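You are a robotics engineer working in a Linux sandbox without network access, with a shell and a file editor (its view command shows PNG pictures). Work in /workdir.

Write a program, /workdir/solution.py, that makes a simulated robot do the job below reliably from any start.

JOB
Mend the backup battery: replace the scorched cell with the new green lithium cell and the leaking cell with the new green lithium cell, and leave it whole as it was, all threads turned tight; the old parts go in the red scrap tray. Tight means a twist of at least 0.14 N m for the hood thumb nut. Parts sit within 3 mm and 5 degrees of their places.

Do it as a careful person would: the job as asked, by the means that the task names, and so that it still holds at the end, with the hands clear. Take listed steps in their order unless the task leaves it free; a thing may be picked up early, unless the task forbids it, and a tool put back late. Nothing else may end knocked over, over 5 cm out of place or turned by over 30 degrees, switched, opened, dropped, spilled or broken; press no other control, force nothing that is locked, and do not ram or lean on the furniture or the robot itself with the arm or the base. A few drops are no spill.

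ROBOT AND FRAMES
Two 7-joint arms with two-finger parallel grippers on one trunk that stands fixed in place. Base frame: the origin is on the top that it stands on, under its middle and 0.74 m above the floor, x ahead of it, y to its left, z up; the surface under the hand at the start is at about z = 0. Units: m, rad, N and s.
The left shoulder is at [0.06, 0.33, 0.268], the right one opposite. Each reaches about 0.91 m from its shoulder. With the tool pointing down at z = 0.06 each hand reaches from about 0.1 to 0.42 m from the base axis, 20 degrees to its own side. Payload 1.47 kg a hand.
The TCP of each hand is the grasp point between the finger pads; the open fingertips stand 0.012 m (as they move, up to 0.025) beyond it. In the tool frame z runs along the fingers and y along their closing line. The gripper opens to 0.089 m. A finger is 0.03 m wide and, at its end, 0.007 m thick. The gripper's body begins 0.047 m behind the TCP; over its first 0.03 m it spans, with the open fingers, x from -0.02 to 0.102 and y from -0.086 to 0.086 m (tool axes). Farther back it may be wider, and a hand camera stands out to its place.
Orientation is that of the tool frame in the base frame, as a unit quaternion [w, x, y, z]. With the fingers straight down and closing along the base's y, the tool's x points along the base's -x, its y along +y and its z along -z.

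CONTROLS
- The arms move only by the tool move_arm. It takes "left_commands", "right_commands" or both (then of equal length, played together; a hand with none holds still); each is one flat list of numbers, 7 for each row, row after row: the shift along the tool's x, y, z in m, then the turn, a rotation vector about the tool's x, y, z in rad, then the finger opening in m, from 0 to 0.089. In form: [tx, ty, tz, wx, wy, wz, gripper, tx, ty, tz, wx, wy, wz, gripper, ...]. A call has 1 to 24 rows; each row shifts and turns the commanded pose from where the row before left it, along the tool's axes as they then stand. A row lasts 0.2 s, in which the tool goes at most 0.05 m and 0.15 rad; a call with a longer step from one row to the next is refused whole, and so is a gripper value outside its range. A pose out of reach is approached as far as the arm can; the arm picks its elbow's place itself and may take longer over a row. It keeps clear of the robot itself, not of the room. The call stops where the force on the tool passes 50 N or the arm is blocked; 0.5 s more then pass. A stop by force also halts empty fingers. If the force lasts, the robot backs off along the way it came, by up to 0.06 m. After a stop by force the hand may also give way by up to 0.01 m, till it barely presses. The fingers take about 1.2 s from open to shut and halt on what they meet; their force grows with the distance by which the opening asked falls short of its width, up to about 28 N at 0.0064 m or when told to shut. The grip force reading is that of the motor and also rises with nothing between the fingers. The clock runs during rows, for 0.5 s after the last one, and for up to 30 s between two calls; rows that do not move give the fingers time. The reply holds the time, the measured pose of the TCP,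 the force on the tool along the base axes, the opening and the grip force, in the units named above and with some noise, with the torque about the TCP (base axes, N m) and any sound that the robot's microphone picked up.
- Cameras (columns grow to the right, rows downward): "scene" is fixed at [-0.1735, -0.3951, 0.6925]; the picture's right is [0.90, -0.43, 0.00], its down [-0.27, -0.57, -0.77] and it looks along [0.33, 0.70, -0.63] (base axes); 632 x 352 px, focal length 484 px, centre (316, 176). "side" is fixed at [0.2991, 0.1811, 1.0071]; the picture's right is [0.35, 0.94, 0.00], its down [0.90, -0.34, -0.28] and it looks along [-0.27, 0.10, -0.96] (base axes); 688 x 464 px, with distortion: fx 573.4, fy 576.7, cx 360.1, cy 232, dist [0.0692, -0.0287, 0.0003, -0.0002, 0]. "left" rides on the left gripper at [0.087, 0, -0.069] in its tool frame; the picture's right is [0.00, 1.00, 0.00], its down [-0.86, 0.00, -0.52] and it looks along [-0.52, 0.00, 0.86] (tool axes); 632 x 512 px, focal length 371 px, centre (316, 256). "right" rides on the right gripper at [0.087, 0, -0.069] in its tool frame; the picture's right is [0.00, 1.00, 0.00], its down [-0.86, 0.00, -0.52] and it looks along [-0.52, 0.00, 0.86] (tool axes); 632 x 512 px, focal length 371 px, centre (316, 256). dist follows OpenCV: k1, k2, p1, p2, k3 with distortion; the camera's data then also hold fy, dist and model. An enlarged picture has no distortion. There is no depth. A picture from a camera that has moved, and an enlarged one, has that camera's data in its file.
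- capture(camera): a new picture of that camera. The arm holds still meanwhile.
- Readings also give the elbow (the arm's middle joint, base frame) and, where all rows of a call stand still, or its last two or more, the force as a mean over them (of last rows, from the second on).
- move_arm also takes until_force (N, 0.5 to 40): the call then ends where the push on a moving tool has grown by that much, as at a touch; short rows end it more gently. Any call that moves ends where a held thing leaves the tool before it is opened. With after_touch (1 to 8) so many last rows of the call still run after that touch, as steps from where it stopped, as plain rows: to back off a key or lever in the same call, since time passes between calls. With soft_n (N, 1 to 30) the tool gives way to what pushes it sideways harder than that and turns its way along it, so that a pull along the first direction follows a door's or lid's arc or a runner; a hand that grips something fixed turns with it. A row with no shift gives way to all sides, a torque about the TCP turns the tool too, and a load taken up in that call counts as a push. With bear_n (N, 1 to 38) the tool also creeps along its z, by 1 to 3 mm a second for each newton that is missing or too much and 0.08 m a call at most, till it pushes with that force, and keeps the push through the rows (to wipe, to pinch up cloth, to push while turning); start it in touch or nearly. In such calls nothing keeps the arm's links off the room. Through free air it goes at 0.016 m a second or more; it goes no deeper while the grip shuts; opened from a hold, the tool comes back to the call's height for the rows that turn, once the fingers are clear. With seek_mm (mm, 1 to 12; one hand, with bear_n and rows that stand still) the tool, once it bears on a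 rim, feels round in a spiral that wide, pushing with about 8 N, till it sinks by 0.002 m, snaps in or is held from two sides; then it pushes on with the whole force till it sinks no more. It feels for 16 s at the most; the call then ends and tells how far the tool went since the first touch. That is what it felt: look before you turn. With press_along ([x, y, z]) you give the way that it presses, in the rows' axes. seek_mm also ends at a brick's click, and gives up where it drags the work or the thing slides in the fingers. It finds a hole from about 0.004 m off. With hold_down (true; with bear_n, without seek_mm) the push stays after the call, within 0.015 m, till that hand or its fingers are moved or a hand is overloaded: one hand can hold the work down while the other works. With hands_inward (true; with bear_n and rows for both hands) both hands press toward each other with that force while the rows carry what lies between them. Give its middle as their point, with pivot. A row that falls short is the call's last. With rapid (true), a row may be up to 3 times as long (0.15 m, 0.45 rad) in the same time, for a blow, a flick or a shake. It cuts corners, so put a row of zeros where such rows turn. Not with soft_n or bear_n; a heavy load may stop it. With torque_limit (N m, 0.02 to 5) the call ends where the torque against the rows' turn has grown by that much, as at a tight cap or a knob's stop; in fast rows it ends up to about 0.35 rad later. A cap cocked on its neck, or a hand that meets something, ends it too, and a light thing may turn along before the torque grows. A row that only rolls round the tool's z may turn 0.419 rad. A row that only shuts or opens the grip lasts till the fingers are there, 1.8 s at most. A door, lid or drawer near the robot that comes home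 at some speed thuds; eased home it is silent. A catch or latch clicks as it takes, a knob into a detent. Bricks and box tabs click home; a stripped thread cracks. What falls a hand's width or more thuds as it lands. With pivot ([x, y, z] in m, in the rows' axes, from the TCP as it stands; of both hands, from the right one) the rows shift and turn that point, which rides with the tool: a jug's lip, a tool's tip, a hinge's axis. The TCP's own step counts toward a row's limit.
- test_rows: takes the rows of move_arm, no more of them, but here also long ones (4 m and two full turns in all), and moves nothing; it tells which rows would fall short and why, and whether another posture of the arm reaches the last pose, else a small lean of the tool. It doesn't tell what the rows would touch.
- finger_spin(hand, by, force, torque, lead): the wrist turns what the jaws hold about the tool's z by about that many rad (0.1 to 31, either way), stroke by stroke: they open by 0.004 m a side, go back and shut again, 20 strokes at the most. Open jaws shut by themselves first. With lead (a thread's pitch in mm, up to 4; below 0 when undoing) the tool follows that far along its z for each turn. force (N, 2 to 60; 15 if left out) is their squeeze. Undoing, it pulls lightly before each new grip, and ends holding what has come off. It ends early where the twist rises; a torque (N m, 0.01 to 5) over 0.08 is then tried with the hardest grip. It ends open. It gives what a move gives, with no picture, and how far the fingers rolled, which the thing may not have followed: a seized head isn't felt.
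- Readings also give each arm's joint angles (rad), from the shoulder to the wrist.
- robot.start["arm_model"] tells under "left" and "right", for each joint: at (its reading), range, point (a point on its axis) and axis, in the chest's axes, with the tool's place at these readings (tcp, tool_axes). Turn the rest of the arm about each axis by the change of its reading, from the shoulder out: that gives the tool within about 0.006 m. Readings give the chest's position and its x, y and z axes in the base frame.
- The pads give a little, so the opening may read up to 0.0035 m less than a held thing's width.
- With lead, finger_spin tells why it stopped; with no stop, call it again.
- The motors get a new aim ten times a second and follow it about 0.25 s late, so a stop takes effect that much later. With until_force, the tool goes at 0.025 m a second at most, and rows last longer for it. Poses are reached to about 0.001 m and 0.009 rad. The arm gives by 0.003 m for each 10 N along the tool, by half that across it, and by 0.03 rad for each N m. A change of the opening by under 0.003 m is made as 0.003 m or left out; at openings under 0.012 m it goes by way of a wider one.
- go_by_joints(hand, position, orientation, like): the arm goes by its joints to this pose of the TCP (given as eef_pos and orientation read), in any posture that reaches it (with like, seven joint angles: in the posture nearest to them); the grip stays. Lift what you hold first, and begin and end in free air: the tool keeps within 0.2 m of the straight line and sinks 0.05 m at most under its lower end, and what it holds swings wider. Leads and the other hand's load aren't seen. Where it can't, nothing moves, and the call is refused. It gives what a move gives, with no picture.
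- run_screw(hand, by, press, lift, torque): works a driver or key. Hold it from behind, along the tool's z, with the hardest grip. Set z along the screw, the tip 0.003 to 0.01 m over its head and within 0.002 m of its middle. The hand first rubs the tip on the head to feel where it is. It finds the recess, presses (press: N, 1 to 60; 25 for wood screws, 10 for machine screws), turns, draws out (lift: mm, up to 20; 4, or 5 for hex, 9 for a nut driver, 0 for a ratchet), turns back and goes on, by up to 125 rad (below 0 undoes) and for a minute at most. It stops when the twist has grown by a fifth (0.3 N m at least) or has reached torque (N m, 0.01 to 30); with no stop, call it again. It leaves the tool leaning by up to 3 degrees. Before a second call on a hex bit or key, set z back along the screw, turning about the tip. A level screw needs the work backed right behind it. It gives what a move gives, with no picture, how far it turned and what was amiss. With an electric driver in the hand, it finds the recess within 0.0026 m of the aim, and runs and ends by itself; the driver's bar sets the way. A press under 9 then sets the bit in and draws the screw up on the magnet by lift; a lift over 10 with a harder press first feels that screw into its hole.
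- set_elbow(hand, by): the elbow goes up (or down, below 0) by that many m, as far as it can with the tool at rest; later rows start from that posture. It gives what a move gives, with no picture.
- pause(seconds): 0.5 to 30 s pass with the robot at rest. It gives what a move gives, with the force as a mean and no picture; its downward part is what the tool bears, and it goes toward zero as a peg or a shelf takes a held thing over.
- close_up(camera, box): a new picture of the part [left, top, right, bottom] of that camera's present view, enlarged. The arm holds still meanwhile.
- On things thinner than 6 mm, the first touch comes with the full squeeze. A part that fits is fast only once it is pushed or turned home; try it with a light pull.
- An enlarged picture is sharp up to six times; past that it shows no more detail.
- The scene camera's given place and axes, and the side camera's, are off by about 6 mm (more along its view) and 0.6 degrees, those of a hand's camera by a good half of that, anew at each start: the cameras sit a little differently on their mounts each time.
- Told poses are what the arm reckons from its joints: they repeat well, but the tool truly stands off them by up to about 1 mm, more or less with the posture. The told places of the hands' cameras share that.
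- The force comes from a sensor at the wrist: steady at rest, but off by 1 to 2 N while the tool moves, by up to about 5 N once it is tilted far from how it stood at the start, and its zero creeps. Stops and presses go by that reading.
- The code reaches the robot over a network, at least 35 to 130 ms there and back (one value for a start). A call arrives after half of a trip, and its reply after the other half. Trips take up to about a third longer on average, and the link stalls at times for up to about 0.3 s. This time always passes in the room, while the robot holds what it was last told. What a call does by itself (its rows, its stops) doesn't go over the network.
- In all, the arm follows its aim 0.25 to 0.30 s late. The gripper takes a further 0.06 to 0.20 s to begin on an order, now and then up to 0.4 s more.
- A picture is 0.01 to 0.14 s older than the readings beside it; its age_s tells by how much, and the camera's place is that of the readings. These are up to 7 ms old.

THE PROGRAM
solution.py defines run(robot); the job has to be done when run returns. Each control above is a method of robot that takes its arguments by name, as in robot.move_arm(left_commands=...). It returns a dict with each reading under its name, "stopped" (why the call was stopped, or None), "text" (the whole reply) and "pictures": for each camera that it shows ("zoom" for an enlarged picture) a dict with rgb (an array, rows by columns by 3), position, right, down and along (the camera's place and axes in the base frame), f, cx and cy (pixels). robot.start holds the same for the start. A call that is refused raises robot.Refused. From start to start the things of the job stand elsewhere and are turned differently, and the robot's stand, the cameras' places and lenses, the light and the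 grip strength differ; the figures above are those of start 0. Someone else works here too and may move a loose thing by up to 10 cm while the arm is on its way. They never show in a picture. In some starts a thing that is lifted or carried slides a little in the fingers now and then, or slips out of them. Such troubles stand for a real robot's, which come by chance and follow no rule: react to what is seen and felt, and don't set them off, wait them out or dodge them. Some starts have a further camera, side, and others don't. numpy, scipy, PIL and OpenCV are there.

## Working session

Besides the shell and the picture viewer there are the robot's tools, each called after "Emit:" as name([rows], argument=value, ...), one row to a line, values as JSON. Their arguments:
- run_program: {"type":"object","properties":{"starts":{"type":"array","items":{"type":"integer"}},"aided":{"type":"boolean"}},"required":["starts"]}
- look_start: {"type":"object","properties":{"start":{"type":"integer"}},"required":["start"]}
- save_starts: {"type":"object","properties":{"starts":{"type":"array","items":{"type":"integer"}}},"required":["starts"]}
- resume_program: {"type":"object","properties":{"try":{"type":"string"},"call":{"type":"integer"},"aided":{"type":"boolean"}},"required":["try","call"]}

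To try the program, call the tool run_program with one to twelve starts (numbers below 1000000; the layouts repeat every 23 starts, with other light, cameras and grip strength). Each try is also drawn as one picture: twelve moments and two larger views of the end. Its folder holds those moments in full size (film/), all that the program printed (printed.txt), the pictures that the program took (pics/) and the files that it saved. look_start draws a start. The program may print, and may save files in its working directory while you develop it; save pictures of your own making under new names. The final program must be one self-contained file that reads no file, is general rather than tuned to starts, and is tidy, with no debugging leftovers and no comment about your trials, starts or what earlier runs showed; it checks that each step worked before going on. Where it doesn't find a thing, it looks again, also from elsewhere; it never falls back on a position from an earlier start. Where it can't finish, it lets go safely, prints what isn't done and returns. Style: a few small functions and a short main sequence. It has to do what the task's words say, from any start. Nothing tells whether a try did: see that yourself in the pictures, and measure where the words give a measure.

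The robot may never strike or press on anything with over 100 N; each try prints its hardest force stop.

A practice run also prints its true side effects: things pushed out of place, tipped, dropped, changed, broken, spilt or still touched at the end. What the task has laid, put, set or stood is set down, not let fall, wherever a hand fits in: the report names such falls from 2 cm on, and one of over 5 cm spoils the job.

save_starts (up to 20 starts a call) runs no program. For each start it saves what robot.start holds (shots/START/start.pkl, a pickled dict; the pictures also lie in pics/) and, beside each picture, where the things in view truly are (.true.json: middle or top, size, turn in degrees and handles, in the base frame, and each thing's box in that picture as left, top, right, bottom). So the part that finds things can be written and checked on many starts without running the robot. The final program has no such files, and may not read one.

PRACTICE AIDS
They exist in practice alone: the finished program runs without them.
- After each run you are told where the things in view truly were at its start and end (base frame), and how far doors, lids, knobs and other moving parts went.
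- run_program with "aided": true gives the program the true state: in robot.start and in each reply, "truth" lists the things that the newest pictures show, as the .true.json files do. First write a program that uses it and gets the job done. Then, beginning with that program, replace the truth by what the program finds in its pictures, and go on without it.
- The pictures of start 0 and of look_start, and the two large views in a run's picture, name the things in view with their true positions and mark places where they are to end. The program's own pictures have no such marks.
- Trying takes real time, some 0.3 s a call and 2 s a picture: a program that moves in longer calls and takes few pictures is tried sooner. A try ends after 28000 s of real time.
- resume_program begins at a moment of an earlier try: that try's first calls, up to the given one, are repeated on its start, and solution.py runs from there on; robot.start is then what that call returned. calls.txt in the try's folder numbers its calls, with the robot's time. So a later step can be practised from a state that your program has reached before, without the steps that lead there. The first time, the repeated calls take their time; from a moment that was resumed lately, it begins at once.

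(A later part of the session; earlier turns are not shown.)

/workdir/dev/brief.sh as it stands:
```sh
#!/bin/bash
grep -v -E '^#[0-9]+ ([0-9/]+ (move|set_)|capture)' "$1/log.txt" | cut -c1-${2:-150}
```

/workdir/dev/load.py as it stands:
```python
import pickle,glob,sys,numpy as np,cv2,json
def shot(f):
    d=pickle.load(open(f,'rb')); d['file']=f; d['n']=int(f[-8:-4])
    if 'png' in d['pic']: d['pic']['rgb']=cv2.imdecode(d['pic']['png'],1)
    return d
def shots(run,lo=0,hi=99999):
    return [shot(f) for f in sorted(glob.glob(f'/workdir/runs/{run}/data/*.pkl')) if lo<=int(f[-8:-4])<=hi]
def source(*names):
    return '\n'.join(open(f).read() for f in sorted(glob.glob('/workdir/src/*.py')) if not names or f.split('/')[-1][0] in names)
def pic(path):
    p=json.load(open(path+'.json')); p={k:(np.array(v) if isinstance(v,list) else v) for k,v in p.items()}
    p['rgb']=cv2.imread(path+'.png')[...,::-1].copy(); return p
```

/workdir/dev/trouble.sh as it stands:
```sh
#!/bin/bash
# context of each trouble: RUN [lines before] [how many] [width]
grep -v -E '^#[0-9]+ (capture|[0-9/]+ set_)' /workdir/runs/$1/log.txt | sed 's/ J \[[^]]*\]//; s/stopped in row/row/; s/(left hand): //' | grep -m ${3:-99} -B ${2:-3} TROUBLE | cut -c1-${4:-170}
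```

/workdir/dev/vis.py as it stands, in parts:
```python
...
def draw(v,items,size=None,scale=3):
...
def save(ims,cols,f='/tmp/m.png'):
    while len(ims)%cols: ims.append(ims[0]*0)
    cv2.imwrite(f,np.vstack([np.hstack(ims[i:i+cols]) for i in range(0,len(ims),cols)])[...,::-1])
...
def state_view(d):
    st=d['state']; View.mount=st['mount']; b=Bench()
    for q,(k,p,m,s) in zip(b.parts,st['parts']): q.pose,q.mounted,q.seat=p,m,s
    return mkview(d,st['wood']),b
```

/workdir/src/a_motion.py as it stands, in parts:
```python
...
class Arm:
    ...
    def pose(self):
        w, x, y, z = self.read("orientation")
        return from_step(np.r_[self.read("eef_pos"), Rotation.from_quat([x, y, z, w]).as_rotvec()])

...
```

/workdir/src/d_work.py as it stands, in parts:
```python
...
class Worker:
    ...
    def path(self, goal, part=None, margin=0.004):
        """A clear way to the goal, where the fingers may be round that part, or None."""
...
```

```bash
cd /workdir; dev/brief.sh runs/029_start16 200 | grep -v -E 'twists|arrived|polarity' | awk '/stand up early/{p=1} p' | head -60; echo ...; dev/brief.sh runs/029_start16 200 | grep -v -E 'twists|arrived|polarity'| awk '/mount new cell 0/{c++} c>=2' | head -70
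```

```text
===== stand up early new cell 0 @54
   (2 tests failed; last: left hand would fall short: row 8, 9 (row 8: the arm would meet the robot's body; short by 0.006 m and 0.035 rad; no clear posture reaches the last pose from he)
   (2 tests failed; last: left hand would fall short: row 8, 9 (row 8: the arm would meet the robot's body; short by 0.006 m and 0.035 rad; no clear posture reaches the last pose from he)
   (2 tests failed; last: left hand would fall short: row 8, 9 (row 8: the arm would meet the robot's body; short by 0.006 m and 0.035 rad; no clear posture reaches the last pose from he)
confirm new cell 0.666 [-0.4132 0.2516 0.1480] [0.1700 0.3611 0.0709] -111.069
   (1 tests failed; last: left hand would fall short: row 3, 4 (row 3: joint 2, 4 at its end (1 is at the shoulder); short by 0.005 m and 0.017 rad; no clear posture reaches the last pos)
   between 0.676
   grip new cell 0.614 0.615 [-0.3938 0.5426 -0.2837]
   grip new cell 0.670 0.671 [-0.4534 0.1454 0.0148]
   lower True -0.140
confirm new cell 0.681 [-0.76 0.09 -0.48] [0.2955 0.3523 0.0645] -171.067
===== stand up early new cell 0 @98
confirm new cell 0.075 [-52.65 -39.83 -3.39] [0.2183 0.4083 0.0040] -165.049
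TROUBLE the new cell is not where it should be 
===== stand up early new cell 1 @110
confirm battery 0.575 [0.05 -0.26 0.72] [0.3000 0.1602 -0.0003] -86.408
confirm tray 0.789 [0.1619 0.0543 -0.6326] [0.1599 0.0008 0.0256] 6.418
confirm holder 0.734 [-0.2425 -0.0420 -0.5308] [0.1807 0.4009 0.0171] -64.507
confirm new cell 0.499 [0.97 -1.38 -0.11] [0.2964 0.3509 0.0644] -171.067
confirm new cell 0.082 [-50.79 -55.42 -3.19] [0.2202 0.3927 0.0042] -154.049
find new cell 0.519 (274 -236 8 up0.0: 0.23) (285 425 9 up0.0: 0.52) (186 -232 7 up0.0: 0.24) (290 359 8 up0.0: 0.41) (275 -239 11 up0.0: 0.21) (287 -234 9 up0.0: 0.20)
confirm new cell 0.519 [0.0000 0.0000 0.0000] [0.2853 0.4250 0.0089] 93.724
confirm new cell 0.706 [0.94 -0.27 -0.35] [0.2863 0.4248 0.0086] 93.360
   between 0.604
   grip new cell 0.689 0.706 [1.60 -0.22 -2.39]
   grip new cell 0.606 0.606 [0.88 0.35 -1.88]
   lower True -0.545
confirm new cell 0.735 [-0.80 -0.53 -0.50] [0.2503 0.5021 0.0087] -63.519
confirm new cell 0.667 [0.5202 -0.0645 -0.5162] [0.2508 0.5020 0.0082] -63.578
   between 0.704
   grip new cell 0.699 0.699 [0.0598 -0.4452 0.1827]
   grip new cell 0.531 0.619 [-3.59 0.26 2.84]
   SLID
   lower True -0.032
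confirm new cell 0.713 [0.4700 -0.5404 -0.4975] [0.2487 0.4956 0.0645] 138.995
===== stand up early new cell 0 @220
===== stand up early new cell 0 @224
===== take off nut 0 @228
confirm battery 0.576 [0.54 1.11 1.00] [0.3006 0.1613 0.0007] -86.494
confirm nut 0.726 [0.0701 -0.3036 -0.0498] [0.2961 0.2349 0.1077] -86.494
   between 0.726
   grip nut 0.721 0.723 [0.5399 0.5133 -0.5179]
   grip nut 0.777 0.777 [0.74 0.18 -1.02]
   lower True 0.867
confirm nut 0.798 [-0.78 -0.42 0.50] [0.3558 0.3154 0.0135] 22.987
===== take off nut 0 @338
confirm battery 0.490 [0.0088 -0.1456 -0.1117] [0.3006 0.1612 0.0006] -86.387
confirm nut 0.712 [0.0327 0.0799 -0.0870] [0.3053 0.0874 0.1075] -86.387
   between 0.704
   grip nut 0.714 0.714 [0.5862 0.5322 -0.3003]
   grip nut 0.732 0.732 [0.85 0.77 -0.13]
   lower True 0.518
confirm nut 0.804 [-1.07 -0.91 0.50] [0.2714 0.0152 0.0135] -112.167
===== take off hood 0 @450
confirm battery 0.481 [-0.73 -0.22 -0.71] [0.2998 0.1609 -0.0001] -86.589
confirm hood 0.743 [0.0280 0.0462 0.0632] [0.2999 0.1610 0.0940] -86.631
   between 0.744
   grip hood 0.778 0.778 [0.34 0.79 -0.17]
   grip hood 0.745 0.745 [-0.87 0.31 -0.86]
   lower True -0.041
...
===== mount new cell 0 @645
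confirm new cell 0.691 [2.02 -1.26 0.86] [0.2508 0.4944 0.0654] 138.995
   between 0.682
TROUBLE the arm stopped: stopped in row 19 (left hand): the held thing left the tool 
===== mount new cell 1 @667
in seat? hood 0.178 [-5.96 4.15 5.53]
in seat? board 0.106 [2.93 0.24 -1.68]
in seat? nut 0.070 [-2.12 -6.05 5.81]
in seat? nut 0.068 [-6.27 5.63 6.00]
in seat? new cell 0.211 [1.16 3.50 -6.00]
confirm battery 0.625 [-0.3600 -0.3444 -0.2507] [0.2995 0.1604 -0.0006] -86.589
confirm tray 0.748 [1.36 -0.19 1.35] [0.1604 0.0008 0.0258] 6.613
confirm holder 0.737 [-0.1120 0.0925 -0.2889] [0.1805 0.4010 0.0168] -64.379
confirm hood 0.830 [-0.2198 -0.2980 -0.2229] [0.1389 0.1356 0.0233] 3.643
confirm board 0.684 [-0.11 -0.97 -1.60] [0.3181 -0.0324 0.0009] -131.608
confirm nut 0.719 [-0.2959 -0.5561 -0.5882] [0.3555 0.3148 0.0129] 22.987
confirm nut 0.728 [-0.0027 -0.0552 -0.1119] [0.2714 0.0152 0.0134] -112.167
confirm old cell 0.567 [-0.1436 -0.4087 -0.1718] [0.1565 0.0252 0.0685] -90.000
confirm old cell 0.412 [-0.74 -0.38 0.06] [0.1795 0.0022 0.0699] -60.000
find new cell 0.564 (305 287 7 up0.0: 0.47) (273 -235 8 up0.0: 0.26) (332 347 8 up0.0: 0.56) (286 -229 9 up0.0: 0.20) (274 -232 9 up0.0: 0.25) (186 -231 9 up0.0: 0.26)
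confirm new cell 0.564 [0.0000 0.0000 0.0000] [0.3322 0.3472 0.0082] 64.890
confirm new cell 0.643 [0.49 0.63 1.63] [0.3327 0.3479 0.0098] 64.841
   between 0.662
   grip new cell 0.694 0.694 [-0.1601 0.3493 0.2559]
   grip new cell 0.680 0.680 [-0.06 0.54 1.11]
   lower True 0.739
confirm new cell 0.698 [0.4140 0.2053 -0.4842] [0.3076 0.3941 0.0087] -70.348
confirm new cell 0.603 [2.34 1.92 -2.00] [0.3099 0.3960 0.0067] -67.456
   between 0.707
   grip new cell 0.705 0.705 [0.69 0.80 -1.07]
TROUBLE the arm stopped: stopped in row 11 (left hand): the held thing left the tool 
===== mount new cell 2 @761
in seat? hood 0.178 [-6.09 4.19 6.00]
in seat? board 0.107 [3.84 1.12 -4.57]
in seat? nut 0.068 [-5.76 -4.21 6.00]
in seat? nut 0.075 [-6.35 5.63 4.24]
in seat? new cell 0.222 [0.74 4.64 -5.76]
confirm battery 0.627 [-0.1203 0.0430 -0.0660] [0.2994 0.1605 -0.0007] -86.433
confirm tray 0.744 [0.2199 0.2031 0.2321] [0.1607 0.0010 0.0261] 6.371
confirm holder 0.740 [0.0493 0.0104 0.1600] [0.1806 0.4010 0.0170] -64.418
confirm hood 0.833 [-0.0789 -0.0183 -0.0134] [0.1388 0.1356 0.0233] 3.631
confirm board 0.693 [0.0580 0.1850 0.0754] [0.3182 -0.0323 0.0010] -131.674
confirm nut 0.725 [-0.0180 -0.0238 0.0934] [0.3555 0.3148 0.0130] 22.987
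confirm nut 0.732 [0.0296 0.0760 0.1822] [0.2714 0.0152 0.0136] -112.167
confirm old cell 0.552 [0.0492 0.1661 0.1280] [0.1566 0.0253 0.0686] -90.000
confirm old cell 0.446 [-0.0888 0.2186 -0.0858] [0.1794 0.0025 0.0698] -60.000
find new cell 0.391 (185 -232 8 up0.0: 0.26) (275 -237 9 up0.0: 0.25) (344 494 8 up0.0: 0.39) (198 -231 8 up0.0: 0.24) (272 -237 8 up0.0: 0.27) (345 421 10 up0.0: 0.35)
confirm new cell 0.504 [0.0542 -0.0574 0.0442] [0.3444 0.4941 0.0082] 89.652
TROUBLE the new cell is out of reach 
===== mount new cell 3 @800
in seat? hood 0.180 [-5.59 5.59 6.00]
in seat? board 0.108 [3.84 0.33 -1.29]
in seat? nut 0.073 [0.17 0.41 -4.28]
in seat? nut 0.071 [-6.35 5.61 6.00]
in seat? new cell 0.212 [0.92 1.21 -5.37]
confirm battery 0.625 [-0.0847 0.0565 0.0692] [0.2993 0.1605 -0.0006] -86.516
confirm tray 0.754 [-0.2478 -0.1035 -0.2904] [0.1604 0.0009 0.0258] 6.640
confirm holder 0.740 [-0.0608 -0.0742 -0.2413] [0.1805 0.4009 0.0167] -64.487
confirm hood 0.833 [-0.0015 0.0814 0.1945] [0.1388 0.1357 0.0235] 3.624
confirm board 0.686 [-0.1919 -0.0362 0.1020] [0.3180 -0.0323 0.0011] -131.613
confirm nut 0.723 [-0.0202 -0.0155 0.0235] [0.3555 0.3148 0.0130] 22.987
confirm nut 0.726 [-0.0726 0.0603 -0.0234] [0.2714 0.0153 0.0135] -112.167
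confirm new cell 0.497 [0.3786 0.3283 -0.5402] [0.3448 0.4944 0.0077] 89.335
confirm old cell 0.557 [0.0945 -0.1370 0.4979] [0.1567 0.0252 0.0691] -90.000
confirm old cell 0.412 [0.0880 0.1940 0.4104] [0.1795 0.0027 0.0702] -60.000
TROUBLE the new cell is out of reach 
===== mount new cell 4 @841
in seat? hood 0.170 [3.08 -0.59 -6.00]
in seat? board 0.106 [5.58 -5.67 -5.08]
in seat? nut 0.071 [0.39 0.05 -3.95]
```

```bash
cd /workdir; grep -B9 -m2 'TROUBLE the arm stopped' runs/029_start16/log.txt | cut -c1-230; ls runs/029_start16 runs/029_start16/film | head -40; grep -n -i -E 'slip|slid|left the' runs/029_start16/calls.txt | head
```

```text
#659 821/611 move l 8  p [0.2496, 0.4933, 0.2599] F [0.2, 0.6, -0.9] Tz 0.02 w 0.0339 J [-0.1, -0.9, -0.4, 2.6, -0.3, 1.4, 0.5] 
#660 829/613 move l 20 {'until_force': 4} p [0.2501, 0.4943, 0.0685] F [0.2, 0.4, -0.7] Tz 0.03 w 0.0339 J [-0.1, -0.6, -0.7, 3.0, -0.6, 0.7, 0.5] 
#661 830/614 move l 2  p [0.2502, 0.4944, 0.0688] F [0.2, 0.5, -0.7] Tz 0.03 w 0.0339 J [-0.1, -0.6, -0.7, 3.0, -0.6, 0.7, 0.5] 
   arrived [-0.35 -0.42 -0.44 0.16 4.47 -0.61]
#662 capture
   between 0.682
#663 832/615 move l 1  p [0.2501, 0.4944, 0.0688] F [0.2, 0.5, -0.6] Tz 0.03 w 0.0176 J [-0.1, -0.6, -0.7, 3.0, -0.6, 0.7, 0.5] 
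#664 833/616 move l 2 {'until_force': 12} p [0.2509, 0.4943, 0.0804] F [0.4, 0.4, -1.2] Tz 0.03 w 0.0176 J [-0.1, -0.6, -0.7, 3.0, -0.6, 0.8, 0.5] 
#667 837/619 move l 24  p [0.3137, 0.2631, 0.2598] F [0.4, 0.6, -0.8] Tz 0.03 w 0.0 J [0.6, -0.8, -0.3, 2.6, -0.2, 1.4, -0.3] STOP stopped in row 19 (left hand): the held thing left the tool; the comma heard: thud
TROUBLE the arm stopped: stopped in row 19 (left hand): the held thing left the tool 
--
#754 950/681 move l 2  p [0.3082, 0.3997, 0.0302] F [0.3, 1.0, -1.1] Tz 0.1 w 0.0347 J [-0.2, 0.2, 0.4, 2.6, -0.8, 1.1, 2.9] 
   arrived [-0.24 -0.19 -0.48 -1.89 0.22 1.48]
#755 capture
   between 0.707
#756 952/683 move l 1  p [0.3082, 0.3996, 0.0302] F [0.2, 0.9, -1.1] Tz 0.08 w 0.0185 J [-0.2, 0.2, 0.4, 2.6, -0.8, 1.1, 2.9] 
#757 953/683 move l 2 {'until_force': 12} p [0.3079, 0.3997, 0.0423] F [0.0, 0.9, -1.6] Tz 0.05 w 0.0185 J [-0.2, 0.1, 0.4, 2.6, -0.8, 1.1, 2.8] 
#758 capture
   grip new cell 0.705 0.705 [0.69 0.80 -1.07]
#761 956/686 move l 24  p [0.3858, 0.3738, 0.3507] F [0.1, 0.9, -1.4] Tz 0.03 w 0.0 J [-0.0, -0.5, 0.3, 2.2, -0.5, 1.6, 1.9] STOP stopped in row 11 (left hand): the held thing left the tool; the comma heard: thud
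TROUBLE the arm stopped: stopped in row 11 (left hand): the held thing left the tool 
runs/029_start16:
calls.txt
data
film
film.png
log.txt
pics
printed.txt
solution.py
source.py

runs/029_start16/film:
00_0s.png
01_36s.png
02_119s.png
03_168s.png
04_241s.png
05_340s.png
06_420s.png
07_575s.png
08_797s.png
09_989s.png
10_1157s.png
11_1293s.png
```

View /workdir/runs/029_start16/film.png

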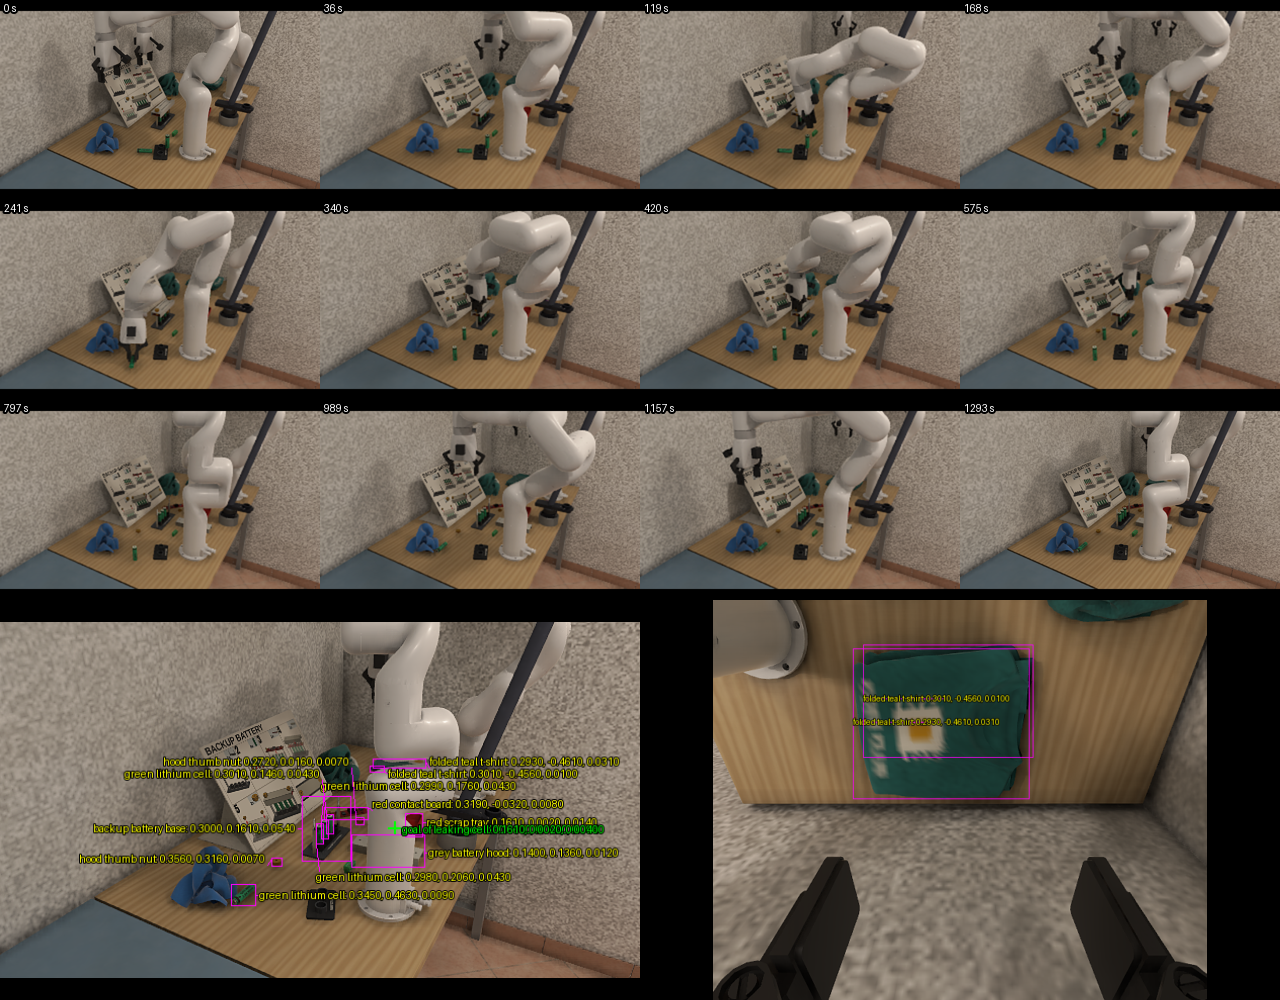

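```bash
cd /workdir; awk '/stand up early/{p=1} /TROUBLE/{print; exit} p' runs/029_start6/log.txt | grep -E 'until_force.: 4|confirm|lower|=====|TROUBLE|tests' | sed 's/F \[[^]]*\] Tz [-0-9.]*//' | cut -c1-200 | head -50; echo; dev/trouble.sh 029_start18 7 1 200;  grep -A30 TROUBLE runs/029_start18/log.txt | grep -c capture; dev/brief.sh runs/029_start18 | grep -A22 TROUBLE | grep -E 'nut|====='
```

```text
===== stand up early new cell 0 @55
confirm new cell 0.711 [-0.1890 -0.2193 0.5244] [0.0889 0.5264 0.0090] 158.084
#73 130/178 move l 4 {'until_force': 4} p [0.1146, 0.5163, 0.0303]  w 0.034 J [-1.3, -0.5, -0.2, 3.1, 0.3, 0.6, 1.0] 
#86 142/186 move l 1 {'until_force': 4} p [0.061, 0.5689, 0.0426]  w 0.0176 J [-1.2, -0.3, -0.3, 3.0, -0.7, 0.6, -0.8] 
#88 145/187 move l 11 {'until_force': 4} p [0.0612, 0.5686, 0.0307]  w 0.0176 J [-1.2, -0.3, -0.3, 3.0, -0.7, 0.6, -0.8] STOP stopped in row 8 (left hand): the force on the tool changed by as much
   lower True 0.041
confirm new cell 0.669 [-0.86 -0.09 -0.50] [0.0881 0.5689 0.0087] 0.754
confirm new cell 0.489 [-66.31 -0.39 -1.55] [0.0218 0.5685 0.0072] -178.848
#110 186/202 move l 24 {'until_force': 4} p [0.0533, 0.569, 0.1065]  w 0.0348 J [-1.3, -0.7, -0.3, 3.0, -0.3, 0.8, -1.4] 
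#111 190/204 move l 8 {'until_force': 4} p [0.0535, 0.5694, 0.0272]  w 0.0348 J [-1.3, -0.3, -0.4, 3.1, -0.3, 0.4, -1.4] 
#145 215/226 move l 24 {'until_force': 4} p [0.063, 0.5832, 0.0421]  w 0.0176 J [-2.1, -0.4, 0.6, 3.0, 0.5, 0.5, 0.9] 
#147 219/228 move l 12 {'until_force': 4} p [0.0625, 0.5835, 0.0275]  w 0.0176 J [-2.1, -0.3, 0.7, 3.0, 0.5, 0.4, 0.9] STOP stopped in row 10 (left hand): the force on the tool changed by as muc
   lower True -0.989
confirm new cell 0.428 [-0.4423 0.3121 -0.5000] [0.0982 0.5698 0.0087] -21.069
confirm new cell 0.555 [-69.71 27.11 -1.13] [0.0285 0.5969 0.0076] 158.056
#166 249/240 move l 24 {'until_force': 4} p [0.0612, 0.5844, 0.038]  w 0.0344 J [-1.5, -0.3, -0.0, 3.0, -0.4, 0.4, 1.5] 
#167 250/241 move l 1 {'until_force': 4} p [0.0612, 0.5843, 0.028]  w 0.0344 J [-1.5, -0.3, -0.0, 3.0, -0.4, 0.3, 1.6] 
#195 277/259 move l 24 {'until_force': 4} p [0.0543, 0.5791, 0.1002]  w 0.0176 J [-1.3, -0.6, -0.4, 3.0, -0.2, 0.8, -1.5] 
#196 280/261 move l 6 {'until_force': 4} p [0.0551, 0.5796, 0.041]  w 0.0176 J [-1.2, -0.4, -0.5, 3.0, -0.1, 0.5, -1.6] 
#198 283/263 move l 11 {'until_force': 4} p [0.0553, 0.5797, 0.028]  w 0.0176 J [-1.2, -0.3, -0.6, 3.0, -0.1, 0.4, -1.6] STOP stopped in row 9 (left hand): the force on the tool changed by as much
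   lower True -1.628
confirm new cell 0.656 [-1.45 -0.29 -0.50] [0.0888 0.5798 0.0087] 0.621
confirm new cell 0.698 [-0.79 0.74 -1.08] [0.0880 0.5806 0.0076] 0.694
#219 318/279 move l 24 {'until_force': 4} p [0.0744, 0.5808, 0.0683]  w 0.0348 J [-1.3, 0.1, 0.3, 2.6, -0.8, 1.3, 2.8] 
#220 320/279 move l 4 {'until_force': 4} p [0.0745, 0.5811, 0.0295]  w 0.0348 J [-1.3, 0.3, 0.4, 2.6, -0.9, 1.2, 3.0] 
#233 344/296 move l 24 {'until_force': 4} p [0.1145, 0.581, 0.1318]  w 0.0176 J [-0.5, -0.3, -0.4, 2.7, -0.6, 1.3, -0.5] 
#234 348/297 move l 7 {'until_force': 4} p [0.1147, 0.5815, 0.0631]  w 0.0176 J [-0.5, -0.1, -0.4, 2.7, -0.7, 1.0, -0.5] 
#236 351/299 move l 11 {'until_force': 4} p [0.1145, 0.5817, 0.0501]  w 0.0176 J [-0.5, -0.1, -0.5, 2.7, -0.7, 1.0, -0.5] STOP stopped in row 9 (left hand): the force on the tool changed by as much
   lower True -1.199
confirm new cell 0.704 [-1.35 0.46 -0.32] [0.0912 0.5819 0.0647] -179.408
TROUBLE the new cell cannot be stood up 

confirm nut 0.629 [-1.82 0.58 1.99] [0.1023 0.0877 0.0155] -78.807
#1021 1098/819 move l 1  p [0.1145, 0.0898, 0.0685] F [-0.3, -0.6, 0.0] Tz 0.0 w 0.0374 
#1024 1100/820 move l 3  p [0.1028, 0.0874, 0.157] F [-0.3, -0.5, 0.2] Tz 0.01 w 0.0374 
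#1025 1105/822 move l 13 {'until_force': 4} p [0.1023, 0.0872, 0.03] F [-0.2, -0.5, 0.1] Tz 0.0 w 0.0374 
#1026 1106/823 move l 2  p [0.1023, 0.0871, 0.0302] F [-0.2, -0.6, 0.1] Tz 0.0 w 0.0374 
   arrived [0.63 0.15 -0.21 -0.00 0.00 -1.58]
   between 0.060
TROUBLE the nut is not between the fingers 
10
TROUBLE the nut is not between the fingers 
===== mount nut 1 @1027
in seat? nut 0.086 [-5.06 -6.36 -5.49]
confirm nut 0.073 [-9.04 4.46 0.05] [0.0933 0.0922 0.0155] -78.807
find nut 0.606 (65 122 14 up1.0: 0.61) (31 -285 11 up1.0: 0.11) (-29 -460 10 up1.0: 0.07) (45 -280 10 up1.0: 0.09) (228 -30 10 up1.0: 0.00) (23 -293 1
confirm nut 0.625 [-0.0042 -0.0142 -0.0100] [0.0647 0.1216 0.0137] 8.368
confirm nut 0.803 [0.24 -0.72 0.99] [0.0650 0.1209 0.0147] 8.368
   grip nut 0.747 0.748 [0.2196 0.0334 -0.2551]
confirm nut 0.775 [-0.1615 0.0895 -0.1253] [0.2366 0.0930 0.1123] -86.304
===== tighten nut 0 @1108
confirm nut 0.734 [-0.2045 0.0795 -0.0422] [0.2365 0.0940 0.1129] -86.183
```

```bash
cd /workdir; grep -n -B4 -A1 polarity runs/029_start6/log.txt | grep -E 'capture|polarity|confirm' | cut -c1-150 | head -40; grep -h polarity runs/02[6-9]*/log.txt | head -60
```

```text
47-confirm tray 0.794 [0.0227 -0.0191 -0.0269] [0.2502 0.0601 0.0263] 78.284
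49-confirm holder 0.650 [0.0000 0.0000 0.0000] [0.1697 0.4386 0.0195] 73.133
51:polarity [0.2441 0.2018] [0.4209 0.3671]
52-confirm new cell 0.421 [-0.0004 0.0583 -0.0249] [0.0891 0.5266 0.0085] 157.291
61-#64 capture
64-#68 capture
65:polarity [0.74 0.20] [0.71 0.55]
66-confirm new cell 0.711 [-0.1890 -0.2193 0.5244] [0.0889 0.5264 0.0090] 158.084
96-#99 capture
99-#103 capture
100:polarity [0.0622 0.1077] [0.4887 0.3615]
101-confirm new cell 0.489 [-66.31 -0.39 -1.55] [0.0218 0.5685 0.0072] -178.848
135-#157 capture
138-#161 capture
139:polarity [0.2077 0.5834] [0.5549 0.6817]
140-confirm new cell 0.555 [-69.71 27.11 -1.13] [0.0285 0.5969 0.0076] 158.056
174-#209 capture
177-#213 capture
178:polarity [0.6358 0.1096] [0.6982 0.4326]
179-confirm new cell 0.698 [-0.79 0.74 -1.08] [0.0880 0.5806 0.0076] 0.694
polarity [0.2427 0.2151] [0.4172 0.3682]
polarity [0.0300 0.2084] [0.4628 0.4403]
polarity [0.3454 0.2214] [0.4350 0.3538]
polarity [0.3606 0.1907] [0.4524 0.3560]
polarity [0.3549 0.1831] [0.4545 0.3558]
polarity [0.4003 0.2054] [0.4878 0.3779]
polarity [0.3841 0.1989] [0.4881 0.3837]
polarity [0.4001 0.1858] [0.4711 0.3598]
polarity [0.3996 0.2038] [0.4946 0.3901]
polarity [0.3990 0.1933] [0.4942 0.3879]
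polarity [0.3514 0.1868] [0.4342 0.3492]
polarity [0.6969 0.2031] [0.6278 0.5640]
polarity [0.6802 0.2674] [0.6354 0.5779]
polarity [0.3592 0.1923] [0.5118 0.4000]
polarity [0.3595 0.2383] [0.5121 0.4463]
polarity [0.4565 0.2604] [0.6450 0.4476]
polarity [0.6110 0.1416] [0.6798 0.4534]
polarity [0.6932 0.2224] [0.6642 0.5536]
polarity [0.3799 0.1906] [0.5009 0.4422]
polarity [0.71 0.24] [0.71 0.57]
polarity [0.3951 0.2175] [0.4976 0.3877]
polarity [0.2148 0.3374] [0.3825 0.4074]
polarity [0.3758 0.2374] [0.5149 0.4275]
polarity [0.3914 0.2321] [0.5131 0.4316]
polarity [0.3286 0.2825] [0.5874 0.4347]
polarity [0.0300 0.2126] [0.3961 0.3821]
polarity [0.2771 0.2137] [0.4893 0.4079]
polarity [0.2574 0.1985] [0.4912 0.4087]
polarity [0.2734 0.2195] [0.4970 0.4151]
polarity [0.2621 0.1959] [0.4782 0.4007]
polarity [0.2663 0.1945] [0.4800 0.4057]
polarity [0.2485 0.2141] [0.4892 0.4105]
polarity [0.2602 0.2109] [0.4840 0.4028]
polarity [0.2682 0.2108] [0.4919 0.4123]
polarity [0.3891 0.1902] [0.5046 0.4491]
polarity [0.1170 0.1732] [0.0748 0.1336]
polarity [0.0955 0.1077] [0.0816 0.1413]
polarity [0.3836 0.2299] [0.5186 0.4082]
polarity [0.72 0.36] [0.71 0.52]
polarity [0.5386 0.1422] [0.6667 0.4621]
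polarity [0.4528 0.2536] [0.5638 0.4712]
polarity [0.72 0.23] [0.6425 0.5209]
polarity [0.2499 0.2167] [0.6029 0.5063]
polarity [0.3674 0.2950] [0.5044 0.4427]
polarity [0.3494 0.3145] [0.4967 0.4454]
polarity [0.3405 0.2420] [0.4902 0.4331]
polarity [0.3346 0.3186] [0.4921 0.4476]
polarity [0.3680 0.3093] [0.5001 0.4442]
polarity [0.3634 0.2448] [0.5024 0.4397]
polarity [0.3972 0.2104] [0.4975 0.3880]
polarity [0.2515 0.3393] [0.3981 0.4054]
polarity [0.6402 0.2045] [0.70 0.50]
polarity [0.2799 0.2183] [0.4926 0.4111]
polarity [0.4439 0.2424] [0.6217 0.4569]
polarity [0.5646 0.1000] [0.6558 0.4168]
polarity [0.4840 0.2611] [0.5244 0.4218]
polarity [0.6730 0.1877] [0.6355 0.4563]
polarity [0.6769 0.0992] [0.74 0.46]
polarity [0.2441 0.2018] [0.4209 0.3671]
polarity [0.74 0.20] [0.71 0.55]
```

```bash
cd /workdir/dev; cat > /tmp/d2.py <<'E'
import sys; sys.path.insert(0,'/workdir/dev')
from vis import *
ims=[]
for n in (99,103,157,161,209,213):
    d=shots('029_start6',n,n)[0]; v,b=state_view(d); c=min(b.spares,key=lambda c:c.pose[2,2])
    ims.append(cv2.resize(v.rgb,(474,384)))
    ims.append(draw(v,[(c.marks,c.pose)],(474,384),3))
save(ims[0::2][:3]+ims[1::2][:3]+ims[0::2][3:]+ims[1::2][3:],3)
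E
python3 /tmp/d2.py
```

```text
(no output)
```

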